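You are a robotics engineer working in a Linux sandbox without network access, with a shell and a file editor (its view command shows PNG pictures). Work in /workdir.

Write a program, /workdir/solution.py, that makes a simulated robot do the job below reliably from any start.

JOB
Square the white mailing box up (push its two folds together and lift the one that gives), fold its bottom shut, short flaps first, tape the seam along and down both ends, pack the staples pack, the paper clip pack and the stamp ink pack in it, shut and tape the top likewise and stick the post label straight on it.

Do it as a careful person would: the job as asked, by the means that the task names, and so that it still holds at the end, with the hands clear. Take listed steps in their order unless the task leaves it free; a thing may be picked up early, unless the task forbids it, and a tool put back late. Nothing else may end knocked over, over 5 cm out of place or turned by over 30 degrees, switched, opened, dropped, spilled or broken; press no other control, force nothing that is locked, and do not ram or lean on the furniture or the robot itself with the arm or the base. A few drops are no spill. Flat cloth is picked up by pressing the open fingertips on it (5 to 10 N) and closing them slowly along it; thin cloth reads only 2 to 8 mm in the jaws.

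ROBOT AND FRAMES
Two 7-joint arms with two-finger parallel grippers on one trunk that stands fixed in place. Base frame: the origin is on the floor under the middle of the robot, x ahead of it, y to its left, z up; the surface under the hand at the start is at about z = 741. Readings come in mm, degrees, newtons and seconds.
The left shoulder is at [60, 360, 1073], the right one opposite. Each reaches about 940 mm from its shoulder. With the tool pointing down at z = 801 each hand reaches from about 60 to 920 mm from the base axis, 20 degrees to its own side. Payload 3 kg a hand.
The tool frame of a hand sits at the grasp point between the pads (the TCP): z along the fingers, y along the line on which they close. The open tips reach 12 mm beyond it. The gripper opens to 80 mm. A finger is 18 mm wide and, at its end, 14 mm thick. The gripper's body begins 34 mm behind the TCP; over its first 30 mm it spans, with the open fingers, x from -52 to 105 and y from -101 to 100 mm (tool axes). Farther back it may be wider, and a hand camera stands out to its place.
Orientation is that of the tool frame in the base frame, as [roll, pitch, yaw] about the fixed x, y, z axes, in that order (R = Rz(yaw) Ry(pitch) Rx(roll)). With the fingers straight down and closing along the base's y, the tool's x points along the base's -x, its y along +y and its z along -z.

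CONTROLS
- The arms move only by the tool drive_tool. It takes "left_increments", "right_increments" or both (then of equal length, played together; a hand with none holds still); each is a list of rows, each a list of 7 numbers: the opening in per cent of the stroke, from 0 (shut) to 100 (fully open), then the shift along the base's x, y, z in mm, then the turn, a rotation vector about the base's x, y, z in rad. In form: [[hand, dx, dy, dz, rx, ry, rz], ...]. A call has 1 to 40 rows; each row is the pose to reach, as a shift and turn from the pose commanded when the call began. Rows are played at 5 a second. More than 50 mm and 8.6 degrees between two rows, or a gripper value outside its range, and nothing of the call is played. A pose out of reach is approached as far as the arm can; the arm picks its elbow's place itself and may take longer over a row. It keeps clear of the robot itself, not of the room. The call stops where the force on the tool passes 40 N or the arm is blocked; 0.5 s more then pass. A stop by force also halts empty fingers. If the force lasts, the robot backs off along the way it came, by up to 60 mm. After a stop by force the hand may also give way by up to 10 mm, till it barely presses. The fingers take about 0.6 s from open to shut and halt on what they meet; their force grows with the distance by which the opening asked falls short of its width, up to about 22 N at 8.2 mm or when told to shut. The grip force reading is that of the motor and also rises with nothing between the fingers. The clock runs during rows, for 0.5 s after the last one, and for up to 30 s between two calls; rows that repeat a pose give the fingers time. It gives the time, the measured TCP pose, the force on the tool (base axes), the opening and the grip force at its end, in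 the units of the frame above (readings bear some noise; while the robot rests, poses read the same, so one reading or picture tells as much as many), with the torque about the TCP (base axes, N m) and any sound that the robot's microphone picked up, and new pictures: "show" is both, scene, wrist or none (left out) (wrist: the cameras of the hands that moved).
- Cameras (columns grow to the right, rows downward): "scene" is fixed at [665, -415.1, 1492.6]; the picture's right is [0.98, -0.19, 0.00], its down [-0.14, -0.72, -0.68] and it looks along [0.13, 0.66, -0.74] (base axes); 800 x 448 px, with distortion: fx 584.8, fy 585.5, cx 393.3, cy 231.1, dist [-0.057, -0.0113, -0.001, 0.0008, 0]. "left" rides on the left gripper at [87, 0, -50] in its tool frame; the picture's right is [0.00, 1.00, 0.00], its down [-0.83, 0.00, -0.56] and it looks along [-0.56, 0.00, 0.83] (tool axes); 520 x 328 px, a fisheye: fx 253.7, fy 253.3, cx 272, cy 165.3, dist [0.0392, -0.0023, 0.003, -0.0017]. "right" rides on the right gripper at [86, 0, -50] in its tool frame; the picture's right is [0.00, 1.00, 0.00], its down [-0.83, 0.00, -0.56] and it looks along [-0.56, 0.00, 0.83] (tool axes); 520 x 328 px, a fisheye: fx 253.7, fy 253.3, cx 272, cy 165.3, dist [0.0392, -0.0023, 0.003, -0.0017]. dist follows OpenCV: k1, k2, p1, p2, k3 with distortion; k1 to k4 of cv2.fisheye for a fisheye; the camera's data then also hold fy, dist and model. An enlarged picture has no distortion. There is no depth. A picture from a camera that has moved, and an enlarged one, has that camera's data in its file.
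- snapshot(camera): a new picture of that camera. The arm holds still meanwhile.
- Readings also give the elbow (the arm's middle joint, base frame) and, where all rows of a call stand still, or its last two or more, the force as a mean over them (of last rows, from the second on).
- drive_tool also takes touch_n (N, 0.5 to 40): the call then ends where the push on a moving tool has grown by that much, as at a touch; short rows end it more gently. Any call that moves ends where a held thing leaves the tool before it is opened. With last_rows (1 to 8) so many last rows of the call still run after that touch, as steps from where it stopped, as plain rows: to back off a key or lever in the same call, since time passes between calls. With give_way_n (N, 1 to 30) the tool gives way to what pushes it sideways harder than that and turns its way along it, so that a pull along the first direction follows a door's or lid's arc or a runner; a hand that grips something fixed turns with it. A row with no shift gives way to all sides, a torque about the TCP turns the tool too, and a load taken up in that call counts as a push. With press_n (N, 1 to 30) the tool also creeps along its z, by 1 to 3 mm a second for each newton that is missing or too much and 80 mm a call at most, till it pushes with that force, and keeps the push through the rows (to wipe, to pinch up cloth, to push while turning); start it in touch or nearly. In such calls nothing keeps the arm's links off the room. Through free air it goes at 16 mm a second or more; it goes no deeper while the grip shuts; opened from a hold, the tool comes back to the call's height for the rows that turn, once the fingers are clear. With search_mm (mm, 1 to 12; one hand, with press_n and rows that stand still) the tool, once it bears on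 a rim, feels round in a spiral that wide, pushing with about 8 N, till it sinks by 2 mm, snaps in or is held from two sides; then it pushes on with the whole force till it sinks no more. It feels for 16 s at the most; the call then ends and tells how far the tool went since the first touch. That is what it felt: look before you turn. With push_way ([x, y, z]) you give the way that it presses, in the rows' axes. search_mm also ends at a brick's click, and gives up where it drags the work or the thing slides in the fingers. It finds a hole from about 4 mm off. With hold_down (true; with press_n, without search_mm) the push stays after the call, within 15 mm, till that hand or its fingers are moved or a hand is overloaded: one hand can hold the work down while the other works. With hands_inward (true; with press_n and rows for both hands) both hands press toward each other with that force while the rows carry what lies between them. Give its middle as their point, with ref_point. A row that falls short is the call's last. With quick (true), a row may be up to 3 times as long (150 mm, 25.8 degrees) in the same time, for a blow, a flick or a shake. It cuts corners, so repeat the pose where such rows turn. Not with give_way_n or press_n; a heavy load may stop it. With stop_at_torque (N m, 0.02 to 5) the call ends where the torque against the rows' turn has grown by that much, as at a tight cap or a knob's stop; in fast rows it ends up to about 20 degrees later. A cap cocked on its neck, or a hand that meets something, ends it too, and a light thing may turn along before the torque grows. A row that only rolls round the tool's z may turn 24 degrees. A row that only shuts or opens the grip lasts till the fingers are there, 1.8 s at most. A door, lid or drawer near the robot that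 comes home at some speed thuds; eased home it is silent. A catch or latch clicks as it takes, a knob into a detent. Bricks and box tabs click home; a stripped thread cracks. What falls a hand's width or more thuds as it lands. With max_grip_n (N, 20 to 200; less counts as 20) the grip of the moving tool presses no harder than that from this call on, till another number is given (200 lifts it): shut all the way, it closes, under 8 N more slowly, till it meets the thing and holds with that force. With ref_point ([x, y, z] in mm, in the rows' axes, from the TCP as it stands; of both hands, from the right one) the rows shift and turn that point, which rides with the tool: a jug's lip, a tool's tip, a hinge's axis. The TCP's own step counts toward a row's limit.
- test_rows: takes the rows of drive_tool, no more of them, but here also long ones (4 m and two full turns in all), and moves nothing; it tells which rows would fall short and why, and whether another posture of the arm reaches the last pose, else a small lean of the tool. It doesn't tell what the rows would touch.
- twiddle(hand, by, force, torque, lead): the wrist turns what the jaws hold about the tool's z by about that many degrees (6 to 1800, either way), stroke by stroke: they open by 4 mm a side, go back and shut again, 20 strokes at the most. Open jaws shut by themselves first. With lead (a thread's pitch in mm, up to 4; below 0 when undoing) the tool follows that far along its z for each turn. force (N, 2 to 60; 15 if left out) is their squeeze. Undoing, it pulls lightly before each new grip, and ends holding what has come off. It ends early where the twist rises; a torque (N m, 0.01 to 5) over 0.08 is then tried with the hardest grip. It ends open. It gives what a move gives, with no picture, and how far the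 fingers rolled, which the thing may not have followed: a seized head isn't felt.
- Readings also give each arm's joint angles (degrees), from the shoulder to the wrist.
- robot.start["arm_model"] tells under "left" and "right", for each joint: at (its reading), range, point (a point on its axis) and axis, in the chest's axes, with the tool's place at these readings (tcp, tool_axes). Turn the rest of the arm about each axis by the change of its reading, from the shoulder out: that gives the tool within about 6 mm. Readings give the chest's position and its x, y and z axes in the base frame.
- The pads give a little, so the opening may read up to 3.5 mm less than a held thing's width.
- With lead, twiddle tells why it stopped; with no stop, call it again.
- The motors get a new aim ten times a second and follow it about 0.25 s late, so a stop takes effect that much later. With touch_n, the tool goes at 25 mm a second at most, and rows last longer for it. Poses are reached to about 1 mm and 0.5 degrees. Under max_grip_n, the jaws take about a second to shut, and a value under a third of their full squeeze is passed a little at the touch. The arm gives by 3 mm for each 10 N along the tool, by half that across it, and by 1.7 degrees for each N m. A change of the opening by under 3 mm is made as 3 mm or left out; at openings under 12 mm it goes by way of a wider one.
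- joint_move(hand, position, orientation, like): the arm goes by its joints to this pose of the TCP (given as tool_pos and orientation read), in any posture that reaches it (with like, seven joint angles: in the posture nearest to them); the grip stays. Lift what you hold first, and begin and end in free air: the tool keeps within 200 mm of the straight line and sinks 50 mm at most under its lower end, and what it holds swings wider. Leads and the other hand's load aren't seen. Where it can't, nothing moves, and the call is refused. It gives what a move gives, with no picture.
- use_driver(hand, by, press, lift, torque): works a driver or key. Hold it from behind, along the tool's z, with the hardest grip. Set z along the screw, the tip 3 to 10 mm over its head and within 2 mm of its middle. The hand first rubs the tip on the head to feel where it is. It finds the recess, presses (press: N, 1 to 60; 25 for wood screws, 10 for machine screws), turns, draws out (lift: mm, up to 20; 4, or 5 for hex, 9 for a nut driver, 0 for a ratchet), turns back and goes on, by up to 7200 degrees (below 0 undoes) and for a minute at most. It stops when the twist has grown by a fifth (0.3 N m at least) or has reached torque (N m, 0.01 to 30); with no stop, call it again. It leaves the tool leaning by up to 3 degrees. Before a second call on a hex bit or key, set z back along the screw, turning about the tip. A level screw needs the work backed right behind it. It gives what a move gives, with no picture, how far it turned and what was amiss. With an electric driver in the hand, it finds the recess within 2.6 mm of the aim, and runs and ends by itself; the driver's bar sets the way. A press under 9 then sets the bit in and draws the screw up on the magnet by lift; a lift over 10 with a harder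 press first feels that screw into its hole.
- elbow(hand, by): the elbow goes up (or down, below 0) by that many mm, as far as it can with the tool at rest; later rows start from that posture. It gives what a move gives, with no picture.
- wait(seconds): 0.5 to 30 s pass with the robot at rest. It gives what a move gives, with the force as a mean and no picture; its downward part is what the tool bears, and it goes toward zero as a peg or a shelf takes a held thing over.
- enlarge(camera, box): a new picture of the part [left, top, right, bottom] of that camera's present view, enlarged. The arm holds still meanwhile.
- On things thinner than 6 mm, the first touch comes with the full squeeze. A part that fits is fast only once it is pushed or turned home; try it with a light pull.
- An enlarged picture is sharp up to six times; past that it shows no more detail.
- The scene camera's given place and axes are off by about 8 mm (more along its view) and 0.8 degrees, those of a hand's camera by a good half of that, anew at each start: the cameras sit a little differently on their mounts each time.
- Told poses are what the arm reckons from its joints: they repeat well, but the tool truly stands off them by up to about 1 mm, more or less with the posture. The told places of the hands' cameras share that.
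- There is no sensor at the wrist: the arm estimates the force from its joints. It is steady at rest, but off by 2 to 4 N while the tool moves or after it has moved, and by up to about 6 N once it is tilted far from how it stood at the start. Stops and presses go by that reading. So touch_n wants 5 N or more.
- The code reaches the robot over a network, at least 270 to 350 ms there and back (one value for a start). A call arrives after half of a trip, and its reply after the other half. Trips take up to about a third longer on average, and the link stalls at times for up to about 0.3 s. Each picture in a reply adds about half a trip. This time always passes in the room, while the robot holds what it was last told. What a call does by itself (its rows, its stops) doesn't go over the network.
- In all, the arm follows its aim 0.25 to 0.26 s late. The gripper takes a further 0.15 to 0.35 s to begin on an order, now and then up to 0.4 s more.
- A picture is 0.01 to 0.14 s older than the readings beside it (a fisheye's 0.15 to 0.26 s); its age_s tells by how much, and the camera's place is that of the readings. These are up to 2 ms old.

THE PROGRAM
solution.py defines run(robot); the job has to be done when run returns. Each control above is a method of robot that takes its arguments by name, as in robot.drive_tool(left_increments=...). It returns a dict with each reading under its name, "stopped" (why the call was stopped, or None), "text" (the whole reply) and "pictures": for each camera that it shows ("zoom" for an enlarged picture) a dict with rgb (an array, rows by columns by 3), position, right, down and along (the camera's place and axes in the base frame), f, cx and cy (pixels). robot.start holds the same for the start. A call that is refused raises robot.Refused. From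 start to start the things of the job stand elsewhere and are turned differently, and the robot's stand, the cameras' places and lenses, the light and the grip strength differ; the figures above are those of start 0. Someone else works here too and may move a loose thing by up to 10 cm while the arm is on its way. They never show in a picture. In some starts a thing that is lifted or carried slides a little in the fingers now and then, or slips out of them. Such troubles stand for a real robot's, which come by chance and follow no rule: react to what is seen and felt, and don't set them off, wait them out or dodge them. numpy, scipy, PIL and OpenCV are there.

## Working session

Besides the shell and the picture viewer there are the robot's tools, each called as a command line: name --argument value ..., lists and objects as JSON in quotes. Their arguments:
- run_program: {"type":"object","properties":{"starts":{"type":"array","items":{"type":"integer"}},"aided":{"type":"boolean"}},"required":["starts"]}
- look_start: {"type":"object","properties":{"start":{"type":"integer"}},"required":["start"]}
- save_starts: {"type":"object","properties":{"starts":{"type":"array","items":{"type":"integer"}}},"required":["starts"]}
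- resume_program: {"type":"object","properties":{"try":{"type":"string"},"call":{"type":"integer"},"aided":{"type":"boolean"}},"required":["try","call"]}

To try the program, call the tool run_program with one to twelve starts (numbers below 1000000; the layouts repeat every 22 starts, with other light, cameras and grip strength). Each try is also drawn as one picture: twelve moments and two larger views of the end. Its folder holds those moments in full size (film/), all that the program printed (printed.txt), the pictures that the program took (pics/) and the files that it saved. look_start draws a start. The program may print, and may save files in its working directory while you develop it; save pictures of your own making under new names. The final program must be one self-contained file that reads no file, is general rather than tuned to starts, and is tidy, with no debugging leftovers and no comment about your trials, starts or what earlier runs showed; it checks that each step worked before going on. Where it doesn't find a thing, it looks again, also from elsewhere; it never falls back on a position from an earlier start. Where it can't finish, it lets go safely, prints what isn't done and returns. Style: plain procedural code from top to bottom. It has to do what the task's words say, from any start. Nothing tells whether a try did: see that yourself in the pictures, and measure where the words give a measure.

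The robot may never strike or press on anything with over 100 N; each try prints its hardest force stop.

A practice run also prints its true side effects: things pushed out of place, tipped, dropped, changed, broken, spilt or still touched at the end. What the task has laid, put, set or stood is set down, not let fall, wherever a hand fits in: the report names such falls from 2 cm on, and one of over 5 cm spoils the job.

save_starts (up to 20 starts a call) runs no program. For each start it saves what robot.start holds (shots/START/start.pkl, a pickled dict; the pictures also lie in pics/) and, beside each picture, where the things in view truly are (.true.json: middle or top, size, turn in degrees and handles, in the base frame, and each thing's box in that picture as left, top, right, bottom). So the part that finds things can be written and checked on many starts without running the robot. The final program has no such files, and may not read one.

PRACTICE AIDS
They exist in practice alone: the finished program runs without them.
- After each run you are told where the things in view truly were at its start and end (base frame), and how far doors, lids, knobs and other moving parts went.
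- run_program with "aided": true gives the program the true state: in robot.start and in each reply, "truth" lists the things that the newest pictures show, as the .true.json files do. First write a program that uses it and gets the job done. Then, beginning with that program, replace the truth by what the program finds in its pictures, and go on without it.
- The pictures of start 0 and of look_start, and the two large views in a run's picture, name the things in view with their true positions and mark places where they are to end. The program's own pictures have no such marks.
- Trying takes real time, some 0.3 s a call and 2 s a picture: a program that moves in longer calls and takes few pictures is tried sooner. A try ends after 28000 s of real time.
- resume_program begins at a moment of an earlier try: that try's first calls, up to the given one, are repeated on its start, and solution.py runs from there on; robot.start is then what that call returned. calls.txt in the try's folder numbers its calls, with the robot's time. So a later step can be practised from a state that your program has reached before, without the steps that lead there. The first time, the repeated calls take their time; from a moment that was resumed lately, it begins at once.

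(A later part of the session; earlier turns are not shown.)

run_program --starts '[0,8,10,12,14,15,16,17]' --aided true

```text
start 0: the program ran to its end; ended at 1067 s after 570 calls; force stops 1, the hardest at 48 N; side effects: none; picture: runs/065_start0/film.png
truly, at the start (base frame, mm): white mailing box middle [712.0, 249.0, 742.0], turned -83.0 degrees; staples pack middle [644.0, 546.0, 766.0], turned -72.0 degrees; white mailing box inside top [668.0, 244.0, 819.0], turned -83.0 degrees; paper clip pack middle [731.0, 568.0, 764.0], turned -82.0 degrees; stamp ink pack middle [711.0, 465.0, 767.0], turned 12.0 degrees; post label middle [859.0, -61.0, 816.0], turned -76.0 degrees; white mailing box back bottom flap middle [642.0, 90.0, 751.0], turned to 0.0 degrees (shut 90.0, open 0.0); white mailing box right bottom flap middle [650.0, 55.0, 745.0], turned to -0.0 degrees (shut 90.0, open 0.0); white mailing box left bottom flap middle [624.0, 274.0, 749.0], turned to 0.0 degrees (shut 90.0, open 0.0); order board middle [698.0, 518.0, 745.0], turned -76.0 degrees; white mailing box front bottom flap middle [624.0, 238.0, 742.0], turned to 0.0 degrees (shut 90.0, open 0.0); white mailing box back wall middle [730.0, 100.0, 751.0], turned to 178.0 degrees (shut 90.0, open 0.0); white mailing box right wall middle [734.0, 65.0, 745.0], turned to 2.0 degrees (shut 90.0, open 0.0); white mailing box left wall middle [708.0, 284.0, 749.0], turned to 2.0 degrees (shut 90.0, open 0.0); white mailing box right top flap middle [819.0, 76.0, 745.0], turned to -0.0 degrees (shut 90.0, open 0.0); white mailing box back top flap middle [818.0, 111.0, 751.0], turned to 0.0 degrees (shut 90.0, open 0.0)
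truly, at the end (base frame, mm): white mailing box middle [666.0, 197.0, 793.0], turned -99.0 degrees; staples pack middle [569.0, 207.0, 762.0], turned 171.0 degrees; paper clip pack middle [756.0, 370.0, 773.0], turned -167.0 degrees; stamp ink pack middle [722.0, 450.0, 767.0], turned 26.0 degrees; post label middle [859.0, -61.0, 816.0], turned -76.0 degrees; white mailing box right top flap middle [573.0, 95.0, 878.0], turned to 0.1 degrees (shut 90.0, open 0.0); red tape gun middle [755.0, -190.0, 770.0], turned -78.0 degrees; white mailing box back top flap middle [479.0, 219.0, 861.0], turned to -62.7 degrees (shut 90.0, open 0.0); white mailing box left top flap middle [606.0, 316.0, 878.0], turned to 0.0 degrees (shut 90.0, open 0.0); white mailing box right wall middle [572.0, 95.0, 793.0], turned to 87.5 degrees (shut 90.0, open 0.0); white mailing box left wall middle [606.0, 316.0, 793.0], turned to 87.5 degrees (shut 90.0, open 0.0); white mailing box back wall middle [513.0, 214.0, 793.0], turned to 92.5 degrees (shut 90.0, open 0.0); white mailing box front top flap middle [699.0, 192.0, 861.0], turned to -63.7 degrees (shut 90.0, open 0.0)
truly, parts that move: white mailing box back bottom flap turns from 90 (shut) to 0 (open) degrees: 0 at the start, 0 to 90.4 on the way, 90.3 at the end; white mailing box right bottom flap turns from 90 (shut) to 0 (open) degrees: -0 at the start, -0.1 to 153.4 on the way, 90.2 at the end; white mailing box left bottom flap turns from 90 (shut) to 0 (open) degrees: 0 at the start, 0 to 153 on the way, 90.1 at the end; white mailing box front bottom flap turns from 90 (shut) to 0 (open) degrees: 0 at the start, 0 to 90.4 on the way, 90.3 at the end; white mailing box back wall turns from 90 (shut) to 0 (open) degrees: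 178 at the start, 45 to 178 on the way, 92.5 at the end; white mailing box right wall turns from 90 (shut) to 0 (open) degrees: 2 at the start, 2 to 135 on the way, 87.5 at the end; white mailing box left wall turns from 90 (shut) to 0 (open) degrees: 2 at the start, 2 to 135 on the way, 87.5 at the end; white mailing box right top flap turns from 90 (shut) to 0 (open) degrees: -0 at the start, -0 to 0.1 on the way, 0.1 at the end
Could not pack the paper clip pack: the paper clip pack has slipped out of the jaws.
  call 438
Could not pack the paper clip pack: the paper clip pack does not stay in its place.
  call 492
Could not pack the paper clip pack: stopped in row 1 (left hand): the force on the tool passed its limit at 48 N (the readings are from after the stop); the commanded pose is now the measured one.
  call 521
Could not pack the paper clip pack: the jaws missed the paper clip pack.
  call 561
Not done: pack the paper clip pack; pack the stamp ink pack; fold the top's short flaps; turn it back for taping; fold the top's long flaps; tape the top; stick the label on; press the label down
end: step 13 calls 564 clock 1054 real 1010

start 8: the program ran to its end; ended at 1434 s after 668 calls; force stops 0; side effects: none; picture: runs/065_start8/film.png
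truly, at the start (base frame, mm): staples pack middle [727.0, 486.0, 759.0], turned -68.0 degrees; white mailing box inside top [668.0, 180.0, 812.0], turned -93.0 degrees; paper clip pack middle [812.0, 514.0, 757.0], turned -78.0 degrees; stamp ink pack middle [799.0, 410.0, 760.0], turned 16.0 degrees; post label middle [924.0, -170.0, 809.0], turned -89.0 degrees; white mailing box right bottom flap middle [619.0, -3.0, 738.0], turned to -0.0 degrees (shut 90.0, open 0.0); white mailing box back bottom flap middle [617.0, 32.0, 745.0], turned to 0.0 degrees (shut 90.0, open 0.0); white mailing box right wall middle [704.0, -7.0, 738.0], turned to 2.0 degrees (shut 90.0, open 0.0); white mailing box back wall middle [705.0, 28.0, 745.0], turned to 178.0 degrees (shut 90.0, open 0.0); white mailing box front bottom flap middle [624.0, 182.0, 736.0], turned to 0.0 degrees (shut 90.0, open 0.0); white mailing box left bottom flap middle [630.0, 217.0, 742.0], turned to 0.0 degrees (shut 90.0, open 0.0); white mailing box right top flap middle [789.0, -11.0, 738.0], turned to -0.0 degrees (shut 90.0, open 0.0); white mailing box back top flap middle [794.0, 24.0, 745.0], turned to 0.0 degrees (shut 90.0, open 0.0)
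truly, at the end (base frame, mm): white mailing box middle [668.0, 140.0, 786.0], turned -6.0 degrees; post label middle [669.0, 106.0, 840.0], turned -96.0 degrees; red tape gun middle [766.0, -268.0, 763.0], turned -65.0 degrees; white mailing box left top flap middle [590.0, 72.0, 832.0], turned to 91.9 degrees (shut 90.0, open 0.0); white mailing box back wall middle [659.0, -13.0, 786.0], turned to 92.5 degrees (shut 90.0, open 0.0); white mailing box back top flap middle [663.0, 25.0, 837.0], turned to 90.3 degrees (shut 90.0, open 0.0); white mailing box front top flap middle [664.0, 102.0, 837.0], turned to 90.3 degrees (shut 90.0, open 0.0); white mailing box left wall middle [552.0, 74.0, 786.0], turned to 87.5 degrees (shut 90.0, open 0.0)
truly, parts that move: white mailing box right bottom flap turns from 90 (shut) to 0 (open) degrees: -0 at the start, -0.2 to 153.2 on the way, 89.9 at the end; white mailing box back bottom flap turns from 90 (shut) to 0 (open) degrees: 0 at the start, -0.1 to 90.4 on the way, 90 at the end; white mailing box right wall turns from 90 (shut) to 0 (open) degrees: 2 at the start, 2 to 135 on the way, 87.5 at the end; white mailing box back wall turns from 90 (shut) to 0 (open) degrees: 178 at the start, 45 to 178 on the way, 92.5 at the end; white mailing box front bottom flap turns from 90 (shut) to 0 (open) degrees: 0 at the start, 0 to 90.4 on the way, 90 at the end; white mailing box left bottom flap turns from 90 (shut) to 0 (open) degrees: 0 at the start, 0 to 151.9 on the way, 89.7 at the end; white mailing box right top flap turns from 90 (shut) to 0 (open) degrees: -0 at the start, -0 to 154.3 on the way, 93.6 at the end; white mailing box back top flap turns from 90 (shut) to 0 (open) degrees: 0 at the start, -105.8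 to 90.4 on the way, 90.3 at the end
end: step 20 calls 664 clock 1423 real 1396

start 10: the program ran to its end; ended at 1569 s after 773 calls; force stops 0; side effects: none; picture: runs/065_start10/film.png
truly, at the start (base frame, mm): staples pack middle [654.0, 600.0, 761.0], turned -74.0 degrees; white mailing box inside top [635.0, 264.0, 814.0], turned -97.0 degrees; paper clip pack middle [742.0, 618.0, 758.0], turned -84.0 degrees; stamp ink pack middle [717.0, 516.0, 761.0], turned 10.0 degrees; post label middle [840.0, -35.0, 810.0], turned -63.0 degrees; white mailing box back wall middle [662.0, 110.0, 746.0], turned to 178.0 degrees (shut 90.0, open 0.0); white mailing box back bottom flap middle [573.0, 120.0, 746.0], turned to 0.0 degrees (shut 90.0, open 0.0); white mailing box back top flap middle [750.0, 99.0, 746.0], turned to 0.0 degrees (shut 90.0, open 0.0); red tape gun middle [674.0, -170.0, 764.0], turned -80.0 degrees; white mailing box left bottom flap middle [599.0, 303.0, 743.0], turned to 0.0 degrees (shut 90.0, open 0.0); label feeder middle [869.0, -20.0, 773.0], turned -63.0 degrees; white mailing box front bottom flap middle [591.0, 269.0, 737.0], turned to 0.0 degrees (shut 90.0, open 0.0); white mailing box left wall middle [683.0, 294.0, 743.0], turned to 2.0 degrees (shut 90.0, open 0.0); order board middle [706.0, 570.0, 739.0], turned -78.0 degrees; white mailing box front top flap middle [767.0, 248.0, 737.0], turned to 0.0 degrees (shut 90.0, open 0.0); white mailing box left top flap middle [768.0, 284.0, 743.0], turned to 0.0 degrees (shut 90.0, open 0.0)
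truly, at the end (base frame, mm): white mailing box middle [594.0, 219.0, 788.0], turned 2.0 degrees; post label middle [603.0, 183.0, 840.0], turned -88.0 degrees; red tape gun middle [671.0, -169.0, 764.0], turned -80.0 degrees; white mailing box back top flap middle [605.0, 104.0, 838.0], turned to 90.3 degrees (shut 90.0, open 0.0); white mailing box back wall middle [606.0, 66.0, 787.0], turned to 92.4 degrees (shut 90.0, open 0.0); white mailing box left top flap middle [526.0, 141.0, 833.0], turned to 91.3 degrees (shut 90.0, open 0.0); white mailing box front top flap middle [596.0, 181.0, 838.0], turned to 90.3 degrees (shut 90.0, open 0.0); white mailing box left wall middle [488.0, 138.0, 788.0], turned to 87.6 degrees (shut 90.0, open 0.0)
truly, parts that move: white mailing box back wall turns from 90 (shut) to 0 (open) degrees: 178 at the start, 45 to 178 on the way, 92.4 at the end; white mailing box back bottom flap turns from 90 (shut) to 0 (open) degrees: 0 at the start, 0 to 90.4 on the way, 90 at the end; white mailing box back top flap turns from 90 (shut) to 0 (open) degrees: 0 at the start, -107 to 90.4 on the way, 90.3 at the end; white mailing box left bottom flap turns from 90 (shut) to 0 (open) degrees: 0 at the start, 0 to 153.5 on the way, 90.2 at the end; white mailing box front bottom flap turns from 90 (shut) to 0 (open) degrees: 0 at the start, 0 to 90.4 on the way, 90 at the end; white mailing box left wall turns from 90 (shut) to 0 (open) degrees: 2 at the start, 2 to 135 on the way, 87.6 at the end; white mailing box front top flap turns from 90 (shut) to 0 (open) degrees: 0 at the start, -106.2 to 90.4 on the way, 90.3 at the end; white mailing box left top flap turns from 90 (shut) to 0 (open) degrees: 0 at the start, 0 to 150.7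 on the way, 91.3 at the end
Could not tape the bottom: the tape does not lie all along the seam.
  call 303
end: step 20 calls 769 clock 1559 real 1533

start 12: the program ran to its end; ended at 268 s after 169 calls; force stops 1, the hardest at 42 N; side effects: none; picture: runs/065_start12/film.png
truly, at the start (base frame, mm): white mailing box middle [730.0, 11.0, 750.0], turned -87.0 degrees; staples pack middle [768.0, 323.0, 773.0], turned -83.0 degrees; white mailing box inside top [685.0, 9.0, 826.0], turned -87.0 degrees; paper clip pack middle [858.0, 327.0, 771.0], turned -93.0 degrees; stamp ink pack middle [818.0, 230.0, 774.0], turned 1.0 degrees; post label middle [856.0, -315.0, 823.0], turned -91.0 degrees; white mailing box back bottom flap middle [650.0, -144.0, 759.0], turned to 0.0 degrees (shut 90.0, open 0.0); white mailing box right bottom flap middle [656.0, -178.0, 752.0], turned to -0.0 degrees (shut 90.0, open 0.0); order board middle [815.0, 285.0, 752.0], turned -87.0 degrees; white mailing box back wall middle [738.0, -138.0, 759.0], turned to 178.0 degrees (shut 90.0, open 0.0); white mailing box right wall middle [740.0, -174.0, 752.0], turned to 2.0 degrees (shut 90.0, open 0.0); red tape gun middle [665.0, -378.0, 777.0], turned -70.0 degrees; white mailing box left bottom flap middle [643.0, 41.0, 756.0], turned to 0.0 degrees (shut 90.0, open 0.0); white mailing box front bottom flap middle [641.0, 6.0, 750.0], turned to 0.0 degrees (shut 90.0, open 0.0); white mailing box left wall middle [728.0, 46.0, 756.0], turned to 2.0 degrees (shut 90.0, open 0.0); white mailing box right top flap middle [825.0, -169.0, 752.0], turned to -0.0 degrees (shut 90.0, open 0.0)
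truly, at the end (base frame, mm): white mailing box middle [615.0, 100.0, 750.0], turned -104.0 degrees; staples pack middle [768.0, 323.0, 773.0], turned -83.0 degrees; white mailing box inside top [571.0, 111.0, 826.0], turned -104.0 degrees; paper clip pack middle [858.0, 327.0, 771.0], turned -93.0 degrees; stamp ink pack middle [818.0, 230.0, 774.0], turned 1.0 degrees; post label middle [856.0, -315.0, 823.0], turned -91.0 degrees; red tape gun middle [664.0, -378.0, 777.0], turned -70.0 degrees; white mailing box right wall middle [570.0, -75.0, 777.0], turned to 21.7 degrees (shut 90.0, open 0.0); white mailing box left bottom flap middle [542.0, 161.0, 781.0], turned to 0.3 degrees (shut 90.0, open 0.0); white mailing box back wall middle [580.0, -35.0, 809.0], turned to 158.3 degrees (shut 90.0, open 0.0); white mailing box right bottom flap middle [488.0, -54.0, 777.0], turned to -0.1 degrees (shut 90.0, open 0.0); white mailing box right top flap middle [653.0, -96.0, 777.0], turned to -0.0 degrees (shut 90.0, open 0.0); white mailing box back bottom flap middle [494.0, -13.0, 808.0], turned to 0.6 degrees (shut 90.0, open 0.0); white mailing box back top flap middle [667.0, -57.0, 809.0], turned to 0.1 degrees (shut 90.0, open 0.0); white mailing box left wall middle [625.0, 140.0, 781.0], turned to 21.7 degrees (shut 90.0, open 0.0); white mailing box front bottom flap middle [529.0, 122.0, 750.0], turned to 1.0 degrees (shut 90.0, open 0.0)
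truly, parts that move: white mailing box back bottom flap turns from 90 (shut) to 0 (open) degrees: 0 at the start, 0 to 0.6 on the way, 0.6 at the end; white mailing box right bottom flap turns from 90 (shut) to 0 (open) degrees: -0 at the start, -0.1 to -0 on the way, -0.1 at the end; white mailing box back wall turns from 90 (shut) to 0 (open) degrees: 178 at the start, 153.7 to 178 on the way, 158.3 at the end; white mailing box right wall turns from 90 (shut) to 0 (open) degrees: 2 at the start, 2 to 26.3 on the way, 21.7 at the end; white mailing box left bottom flap turns from 90 (shut) to 0 (open) degrees: 0 at the start, 0 to 0.3 on the way, 0.3 at the end; white mailing box front bottom flap turns from 90 (shut) to 0 (open) degrees: 0 at the start, 0 to 1 on the way, 1 at the end; white mailing box left wall turns from 90 (shut) to 0 (open) degrees: 2 at the start, 2 to 26.3 on the way, 21.7 at the end; white mailing box right top flap turns from 90 (shut) to 0 (open) degrees: -0 at the start, -0 to -0 on the way, -0 at the end
Could not lift its fold: stopped in row 34 (right hand): the force on the tool passed its limit at 42 N (the readings are from after the stop); the commanded pose is now the measured one.
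  call 81
Could not lift its fold: the right arm cannot reach its work.
  call 110
Could not lift its fold: the right arm cannot reach its work.
  call 136
Could not lift its fold: the right arm cannot reach its work.
  call 162
Not done: lift its fold; square it up; stand it bottom up; fold the bottom's short flaps; turn it for taping; fold the bottom's long flaps; tape the bottom; turn it over; spread the top's long flaps; turn it for packing; pack the staples pack; pack the paper clip pack; pack the stamp ink pack; fold the top's short flaps; turn it back for taping; fold the top's long flaps; tape the top; stick the label on; press the label down
end: step 2 calls 165 clock 259 real 274

start 14: the program ran to its end; ended at 1413 s after 683 calls; force stops 0; side effects: none; picture: runs/065_start14/film.png
truly, at the start (base frame, mm): staples pack middle [811.0, 267.0, 759.0], turned -89.0 degrees; white mailing box inside top [687.0, -6.0, 812.0], turned -103.0 degrees; paper clip pack middle [901.0, 262.0, 757.0], turned -99.0 degrees; stamp ink pack middle [851.0, 169.0, 760.0], turned -5.0 degrees; post label middle [825.0, -370.0, 809.0], turned -68.0 degrees; white mailing box back bottom flap middle [609.0, -142.0, 745.0], turned to 0.0 degrees (shut 90.0, open 0.0); white mailing box right bottom flap middle [605.0, -177.0, 738.0], turned to -0.0 degrees (shut 90.0, open 0.0); white mailing box back wall middle [696.0, -163.0, 745.0], turned to 178.0 degrees (shut 90.0, open 0.0); white mailing box right wall middle [687.0, -197.0, 738.0], turned to 2.0 degrees (shut 90.0, open 0.0); white mailing box front bottom flap middle [644.0, 4.0, 735.0], turned to 0.0 degrees (shut 90.0, open 0.0); white mailing box left bottom flap middle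 [656.0, 37.0, 742.0], turned to 0.0 degrees (shut 90.0, open 0.0); white mailing box right top flap middle [770.0, -216.0, 738.0], turned to -0.0 degrees (shut 90.0, open 0.0); white mailing box back top flap middle [782.0, -183.0, 745.0], turned to 0.0 degrees (shut 90.0, open 0.0); red tape gun middle [625.0, -457.0, 763.0], turned -85.0 degrees
truly, at the end (base frame, mm): white mailing box middle [653.0, -106.0, 786.0], turned 169.0 degrees; post label middle [676.0, 14.0, 839.0], turned -100.0 degrees; red tape gun middle [628.0, -453.0, 763.0], turned -85.0 degrees; white mailing box right top flap middle [592.0, -15.0, 832.0], turned to 91.5 degrees (shut 90.0, open 0.0); white mailing box front top flap middle [660.0, -68.0, 837.0], turned to 90.3 degrees (shut 90.0, open 0.0); white mailing box back top flap middle [669.0, 8.0, 837.0], turned to 90.3 degrees (shut 90.0, open 0.0); white mailing box back wall middle [676.0, 46.0, 786.0], turned to 92.5 degrees (shut 90.0, open 0.0); white mailing box right wall middle [555.0, -9.0, 786.0], turned to 87.5 degrees (shut 90.0, open 0.0)
truly, parts that move: white mailing box back bottom flap turns from 90 (shut) to 0 (open) degrees: 0 at the start, 0 to 90.4 on the way, 90 at the end; white mailing box right bottom flap turns from 90 (shut) to 0 (open) degrees: -0 at the start, -0.1 to 152 on the way, 89.7 at the end; white mailing box back wall turns from 90 (shut) to 0 (open) degrees: 178 at the start, 45 to 178 on the way, 92.5 at the end; white mailing box right wall turns from 90 (shut) to 0 (open) degrees: 2 at the start, 2 to 135 on the way, 87.5 at the end; white mailing box front bottom flap turns from 90 (shut) to 0 (open) degrees: 0 at the start, 0 to 90.4 on the way, 90 at the end; white mailing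 box left bottom flap turns from 90 (shut) to 0 (open) degrees: 0 at the start, 0 to 152.2 on the way, 89.7 at the end; white mailing box right top flap turns from 90 (shut) to 0 (open) degrees: -0 at the start, -0 to 150.9 on the way, 91.5 at the end; white mailing box back top flap turns from 90 (shut) to 0 (open) degrees: 0 at the start, -105.9 to 90.4 on the way, 90.3 at the end
end: step 20 calls 678 clock 1403 real 1405

start 15: the program ran to its end; ended at 1469 s after 717 calls; force stops 0; side effects: none; picture: runs/065_start15/film.png
truly, at the start (base frame, mm): white mailing box middle [701.0, -101.0, 748.0], turned -70.0 degrees; staples pack middle [796.0, 181.0, 772.0], turned -96.0 degrees; white mailing box inside top [659.0, -117.0, 825.0], turned -70.0 degrees; paper clip pack middle [885.0, 165.0, 770.0], turned -106.0 degrees; stamp ink pack middle [824.0, 79.0, 773.0], turned -12.0 degrees; post label middle [748.0, -431.0, 822.0], turned -119.0 degrees; white mailing box back bottom flap middle [669.0, -273.0, 757.0], turned to 0.0 degrees (shut 90.0, open 0.0); red tape gun middle [569.0, -534.0, 776.0], turned -104.0 degrees; label feeder middle [777.0, -448.0, 784.0], turned -119.0 degrees; white mailing box back wall middle [753.0, -242.0, 757.0], turned to 178.0 degrees (shut 90.0, open 0.0); white mailing box front bottom flap middle [617.0, -132.0, 748.0], turned to 0.0 degrees (shut 90.0, open 0.0); white mailing box left bottom flap middle [609.0, -98.0, 755.0], turned to 0.0 degrees (shut 90.0, open 0.0); white mailing box left wall middle [689.0, -68.0, 755.0], turned to 2.0 degrees (shut 90.0, open 0.0); white mailing box back top flap middle [836.0, -211.0, 757.0], turned to 0.0 degrees (shut 90.0, open 0.0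); order board middle [834.0, 134.0, 751.0], turned -100.0 degrees; white mailing box left top flap middle [768.0, -39.0, 755.0], turned to 0.0 degrees (shut 90.0, open 0.0)
truly, at the end (base frame, mm): white mailing box middle [639.0, -168.0, 799.0], turned 173.0 degrees; post label middle [775.0, -447.0, 822.0], turned -118.0 degrees; red tape gun middle [569.0, -533.0, 776.0], turned -105.0 degrees; white mailing box back top flap middle [648.0, -53.0, 849.0], turned to 90.4 degrees (shut 90.0, open 0.0); white mailing box back wall middle [652.0, -15.0, 799.0], turned to 92.5 degrees (shut 90.0, open 0.0); white mailing box front top flap middle [644.0, -130.0, 849.0], turned to 90.3 degrees (shut 90.0, open 0.0); white mailing box right top flap middle [573.0, -81.0, 844.0], turned to 93.2 degrees (shut 90.0, open 0.0); white mailing box right wall middle [535.0, -77.0, 799.0], turned to 87.5 degrees (shut 90.0, open 0.0)
truly, parts that move: white mailing box back bottom flap turns from 90 (shut) to 0 (open) degrees: 0 at the start, 0 to 90.4 on the way, 90 at the end; white mailing box back wall turns from 90 (shut) to 0 (open) degrees: 178 at the start, 45 to 178 on the way, 92.5 at the end; white mailing box front bottom flap turns from 90 (shut) to 0 (open) degrees: 0 at the start, 0 to 90.4 on the way, 90 at the end; white mailing box left bottom flap turns from 90 (shut) to 0 (open) degrees: 0 at the start, 0 to 151.7 on the way, 89.7 at the end; white mailing box left wall turns from 90 (shut) to 0 (open) degrees: 2 at the start, 2 to 135 on the way, 87.5 at the end; white mailing box back top flap turns from 90 (shut) to 0 (open) degrees: 0 at the start, -105.7 to 90.4 on the way, 90.4 at the end; white mailing box left top flap turns from 90 (shut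) to 0 (open) degrees: 0 at the start, 0 to 152.5 on the way, 92.5 at the end; white mailing box front top flap turns from 90 (shut) to 0 (open) degrees: 0 at the start, -107.2 to 90.4 on the way, 90.3 at the end
end: step 20 calls 712 clock 1458 real 1393

start 16: the program ran to its end; ended at 673 s after 332 calls; force stops 0; side effects: none; picture: runs/065_start16/film.png
truly, at the start (base frame, mm): staples pack middle [685.0, 530.0, 756.0], turned -70.0 degrees; white mailing box inside top [646.0, 195.0, 809.0], turned -92.0 degrees; paper clip pack middle [772.0, 555.0, 753.0], turned -80.0 degrees; stamp ink pack middle [755.0, 451.0, 756.0], turned 14.0 degrees; post label middle [904.0, -104.0, 805.0], turned -93.0 degrees; white mailing box back bottom flap middle [596.0, 47.0, 741.0], turned to 0.0 degrees (shut 90.0, open 0.0); white mailing box right bottom flap middle [598.0, 12.0, 734.0], turned to -0.0 degrees (shut 90.0, open 0.0); white mailing box right wall middle [683.0, 8.0, 734.0], turned to 2.0 degrees (shut 90.0, open 0.0); white mailing box back wall middle [685.0, 44.0, 741.0], turned to 178.0 degrees (shut 90.0, open 0.0); white mailing box right top flap middle [768.0, 5.0, 734.0], turned to -0.0 degrees (shut 90.0, open 0.0); white mailing box front bottom flap middle [601.0, 197.0, 732.0], turned to 0.0 degrees (shut 90.0, open 0.0); white mailing box back top flap middle [773.0, 40.0, 741.0], turned to 0.0 degrees (shut 90.0, open 0.0); white mailing box left bottom flap middle [607.0, 232.0, 738.0], turned to 0.0 degrees (shut 90.0, open 0.0); red tape gun middle [721.0, -215.0, 759.0], turned -75.0 degrees; white mailing box left wall middle [692.0, 229.0, 738.0], turned to 2.0 degrees (shut 90.0, open 0.0);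 white mailing box front top flap middle [779.0, 190.0, 732.0], turned to 0.0 degrees (shut 90.0, open 0.0)
truly, at the end (base frame, mm): white mailing box middle [624.0, 108.0, 857.0], turned 3.0 degrees; staples pack middle [685.0, 530.0, 756.0], turned -70.0 degrees; white mailing box inside top [620.0, 184.0, 901.0], turned 3.0 degrees; paper clip pack middle [772.0, 555.0, 753.0], turned -80.0 degrees; stamp ink pack middle [755.0, 451.0, 756.0], turned 14.0 degrees; post label middle [904.0, -104.0, 805.0], turned -93.0 degrees; red tape gun middle [719.0, -218.0, 759.0], turned -74.0 degrees; white mailing box left bottom flap middle [550.0, 179.0, 902.0], turned to 92.4 degrees (shut 90.0, open 0.0); white mailing box front bottom flap middle [622.0, 146.0, 907.0], turned to 90.3 degrees (shut 90.0, open 0.0); white mailing box left wall middle [512.0, 179.0, 857.0], turned to 87.5 degrees (shut 90.0, open 0.0); white mailing box back wall middle [622.0, 262.0, 857.0], turned to 92.5 degrees (shut 90.0, open 0.0); white mailing box back bottom flap middle [624.0, 223.0, 907.0], turned to 90.4 degrees (shut 90.0, open 0.0); white mailing box front top flap middle [624.0, 108.0, 768.0], turned to 0.4 degrees (shut 90.0, open 0.0); white mailing box left top flap middle [512.0, 179.0, 772.0], turned to -0.0 degrees (shut 90.0, open 0.0); white mailing box back top flap middle [622.0, 262.0, 768.0], turned to -1.2 degrees (shut 90.0, open 0.0); white mailing box right bottom flap middle [697.0, 190.0, 901.0], turned to 93.3 degrees (shut 90.0, open 0.0)
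truly, parts that move: white mailing box back bottom flap turns from 90 (shut) to 0 (open) degrees: 0 at the start, -0.2 to 90.4 on the way, 90.4 at the end; white mailing box right bottom flap turns from 90 (shut) to 0 (open) degrees: -0 at the start, -0.2 to 153.8 on the way, 93.3 at the end; white mailing box right wall turns from 90 (shut) to 0 (open) degrees: 2 at the start, 2 to 135 on the way, 87.5 at the end; white mailing box back wall turns from 90 (shut) to 0 (open) degrees: 178 at the start, 45 to 178 on the way, 92.5 at the end; white mailing box right top flap turns from 90 (shut) to 0 (open) degrees: -0 at the start, -0 to -0 on the way, -0 at the end; white mailing box front bottom flap turns from 90 (shut) to 0 (open) degrees: 0 at the start, 0 to 90.4 on the way, 90.3 at the end; white mailing box back top flap turns from 90 (shut) to 0 (open) degrees: 0 at the start, -1.2 to 0.6 on the way, -1.2 at the end; white mailing box left bottom flap turns from 90 (shut) to 0 (open) degrees: 0 at the start, 0 to 152.3 on the way, 92.4 at the end
Could not tape the bottom: the tape does not lie all along the seam.
  call 291
Could not tape the bottom: the right arm cannot reach its work.
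  call 311
Could not tape the bottom: the right arm cannot reach its work.
  call 316
Could not tape the bottom: the right arm cannot reach its work.
  call 321
Not done: tape the bottom; turn it over; spread the top's long flaps; turn it for packing; pack the staples pack; pack the paper clip pack; pack the stamp ink pack; fold the top's short flaps; turn it back for taping; fold the top's long flaps; tape the top; stick the label on; press the label down
end: step 8 calls 324 clock 652 real 674

start 17: the program ran to its end; ended at 704 s after 351 calls; force stops 1, the hardest at 52 N; side effects: none; picture: runs/065_start17/film.png
truly, at the start (base frame, mm): white mailing box middle [729.0, -132.0, 745.0], turned -100.0 degrees; staples pack middle [804.0, 197.0, 768.0], turned -87.0 degrees; white mailing box inside top [685.0, -125.0, 821.0], turned -100.0 degrees; paper clip pack middle [894.0, 196.0, 765.0], turned -97.0 degrees; stamp ink pack middle [848.0, 102.0, 768.0], turned -3.0 degrees; post label middle [760.0, -489.0, 818.0], turned -105.0 degrees; white mailing box back bottom flap middle [615.0, -264.0, 753.0], turned to 0.1 degrees (shut 90.0, open 0.0); white mailing box right bottom flap middle [612.0, -299.0, 747.0], turned to -0.0 degrees (shut 90.0, open 0.0); white mailing box left bottom flap middle [652.0, -83.0, 751.0], turned to 0.0 degrees (shut 90.0, open 0.0); white mailing box front bottom flap middle [642.0, -117.0, 745.0], turned to 0.0 degrees (shut 90.0, open 0.0); white mailing box back wall middle [702.0, -280.0, 753.0], turned to 178.0 degrees (shut 90.0, open 0.0); white mailing box right wall middle [696.0, -315.0, 747.0], turned to 2.0 degrees (shut 90.0, open 0.0); white mailing box left wall middle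 [735.0, -98.0, 751.0], turned to 2.0 degrees (shut 90.0, open 0.0); order board middle [849.0, 157.0, 746.0], turned -91.0 degrees; white mailing box back top flap middle [790.0, -296.0, 753.0], turned to 0.0 degrees (shut 90.0, open 0.0); white mailing box right top flap middle [780.0, -330.0, 747.0], turned to -0.0 degrees (shut 90.0, open 0.0)
truly, at the end (base frame, mm): white mailing box middle [647.0, 64.0, 869.0], turned -162.0 degrees; staples pack middle [805.0, 198.0, 768.0], turned -87.0 degrees; white mailing box inside top [671.0, -9.0, 914.0], turned -162.0 degrees; paper clip pack middle [895.0, 197.0, 765.0], turned -97.0 degrees; stamp ink pack middle [849.0, 102.0, 768.0], turned -3.0 degrees; post label middle [760.0, -489.0, 818.0], turned -105.0 degrees; white mailing box front bottom flap middle [659.0, 28.0, 919.0], turned to 90.4 degrees (shut 90.0, open 0.0); red tape gun middle [607.0, -507.0, 771.0], turned -90.0 degrees; white mailing box right wall middle [563.0, -44.0, 869.0], turned to 88.8 degrees (shut 90.0, open 0.0); white mailing box right bottom flap middle [600.0, -33.0, 913.0], turned to 93.4 degrees (shut 90.0, open 0.0); white mailing box back bottom flap middle [680.0, -46.0, 919.0], turned to 90.4 degrees (shut 90.0, open 0.0); white mailing box back wall middle [692.0, -83.0, 869.0], turned to 91.2 degrees (shut 90.0, open 0.0); white mailing box front top flap middle [647.0, 63.0, 780.0], turned to 1.7 degrees (shut 90.0, open 0.0); white mailing box left bottom flap middle [739.0, 14.0, 914.0], turned to 92.4 degrees (shut 90.0, open 0.0); white mailing box right top flap middle [563.0, -44.0, 784.0], turned to -0.0 degrees (shut 90.0, open 0.0)
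truly, parts that move: white mailing box back bottom flap turns from 90 (shut) to 0 (open) degrees: 0.1 at the start, 0.1 to 90.5 on the way, 90.4 at the end; white mailing box right bottom flap turns from 90 (shut) to 0 (open) degrees: -0 at the start, -0.3 to 153.9 on the way, 93.4 at the end; white mailing box left bottom flap turns from 90 (shut) to 0 (open) degrees: 0 at the start, 0 to 152.5 on the way, 92.4 at the end; white mailing box front bottom flap turns from 90 (shut) to 0 (open) degrees: 0 at the start, 0 to 90.4 on the way, 90.4 at the end; white mailing box back wall turns from 90 (shut) to 0 (open) degrees: 178 at the start, 45 to 178 on the way, 91.2 at the end; white mailing box right wall turns from 90 (shut) to 0 (open) degrees: 2 at the start, 2 to 135 on the way, 88.8 at the end; white mailing box left wall turns from 90 (shut) to 0 (open) degrees: 2 at the start, 2 to 135 on the way, 88.8 at the end; white mailing box back top flap turns from 90 (shut) to 0 (open) degrees: 0 at the start, 0 to 1.1 on the way, 0.9 at the end
Could not tape the bottom: stopped in row 8 (right hand): the force on the tool passed its limit at 52 N (the readings are from after the stop); the commanded pose is now the measured one.
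  call 317
Could not tape the bottom: the right arm cannot reach its work.
  call 326
Could not tape the bottom: the right arm cannot reach its work.
  call 332
Could not tape the bottom: the right arm cannot reach its work.
  call 337
Not done: tape the bottom; turn it over; spread the top's long flaps; turn it for packing; pack the staples pack; pack the paper clip pack; pack the stamp ink pack; fold the top's short flaps; turn it back for taping; fold the top's long flaps; tape the top; stick the label on; press the label down
end: step 8 calls 340 clock 675 real 690
```

```bash
cd /workdir && wc -l p/*.py && ls runs | tail -20
```

```text
  208 p/1base.py
  192 p/2kin.py
  166 p/3ways.py
   73 p/4shape.py
  194 p/5look.py
  185 p/6find.py
  601 p/7job.py
  116 p/dev.py
   34 p/devtruth.py
 1769 total
062_start0
062_start4
062_start7
063_start0
063_start1
063_start11
063_start2
063_start3
063_start5
063_start6
063_start8
064_start0
065_start0
065_start10
065_start12
065_start14
065_start15
065_start16
065_start17
065_start8
```

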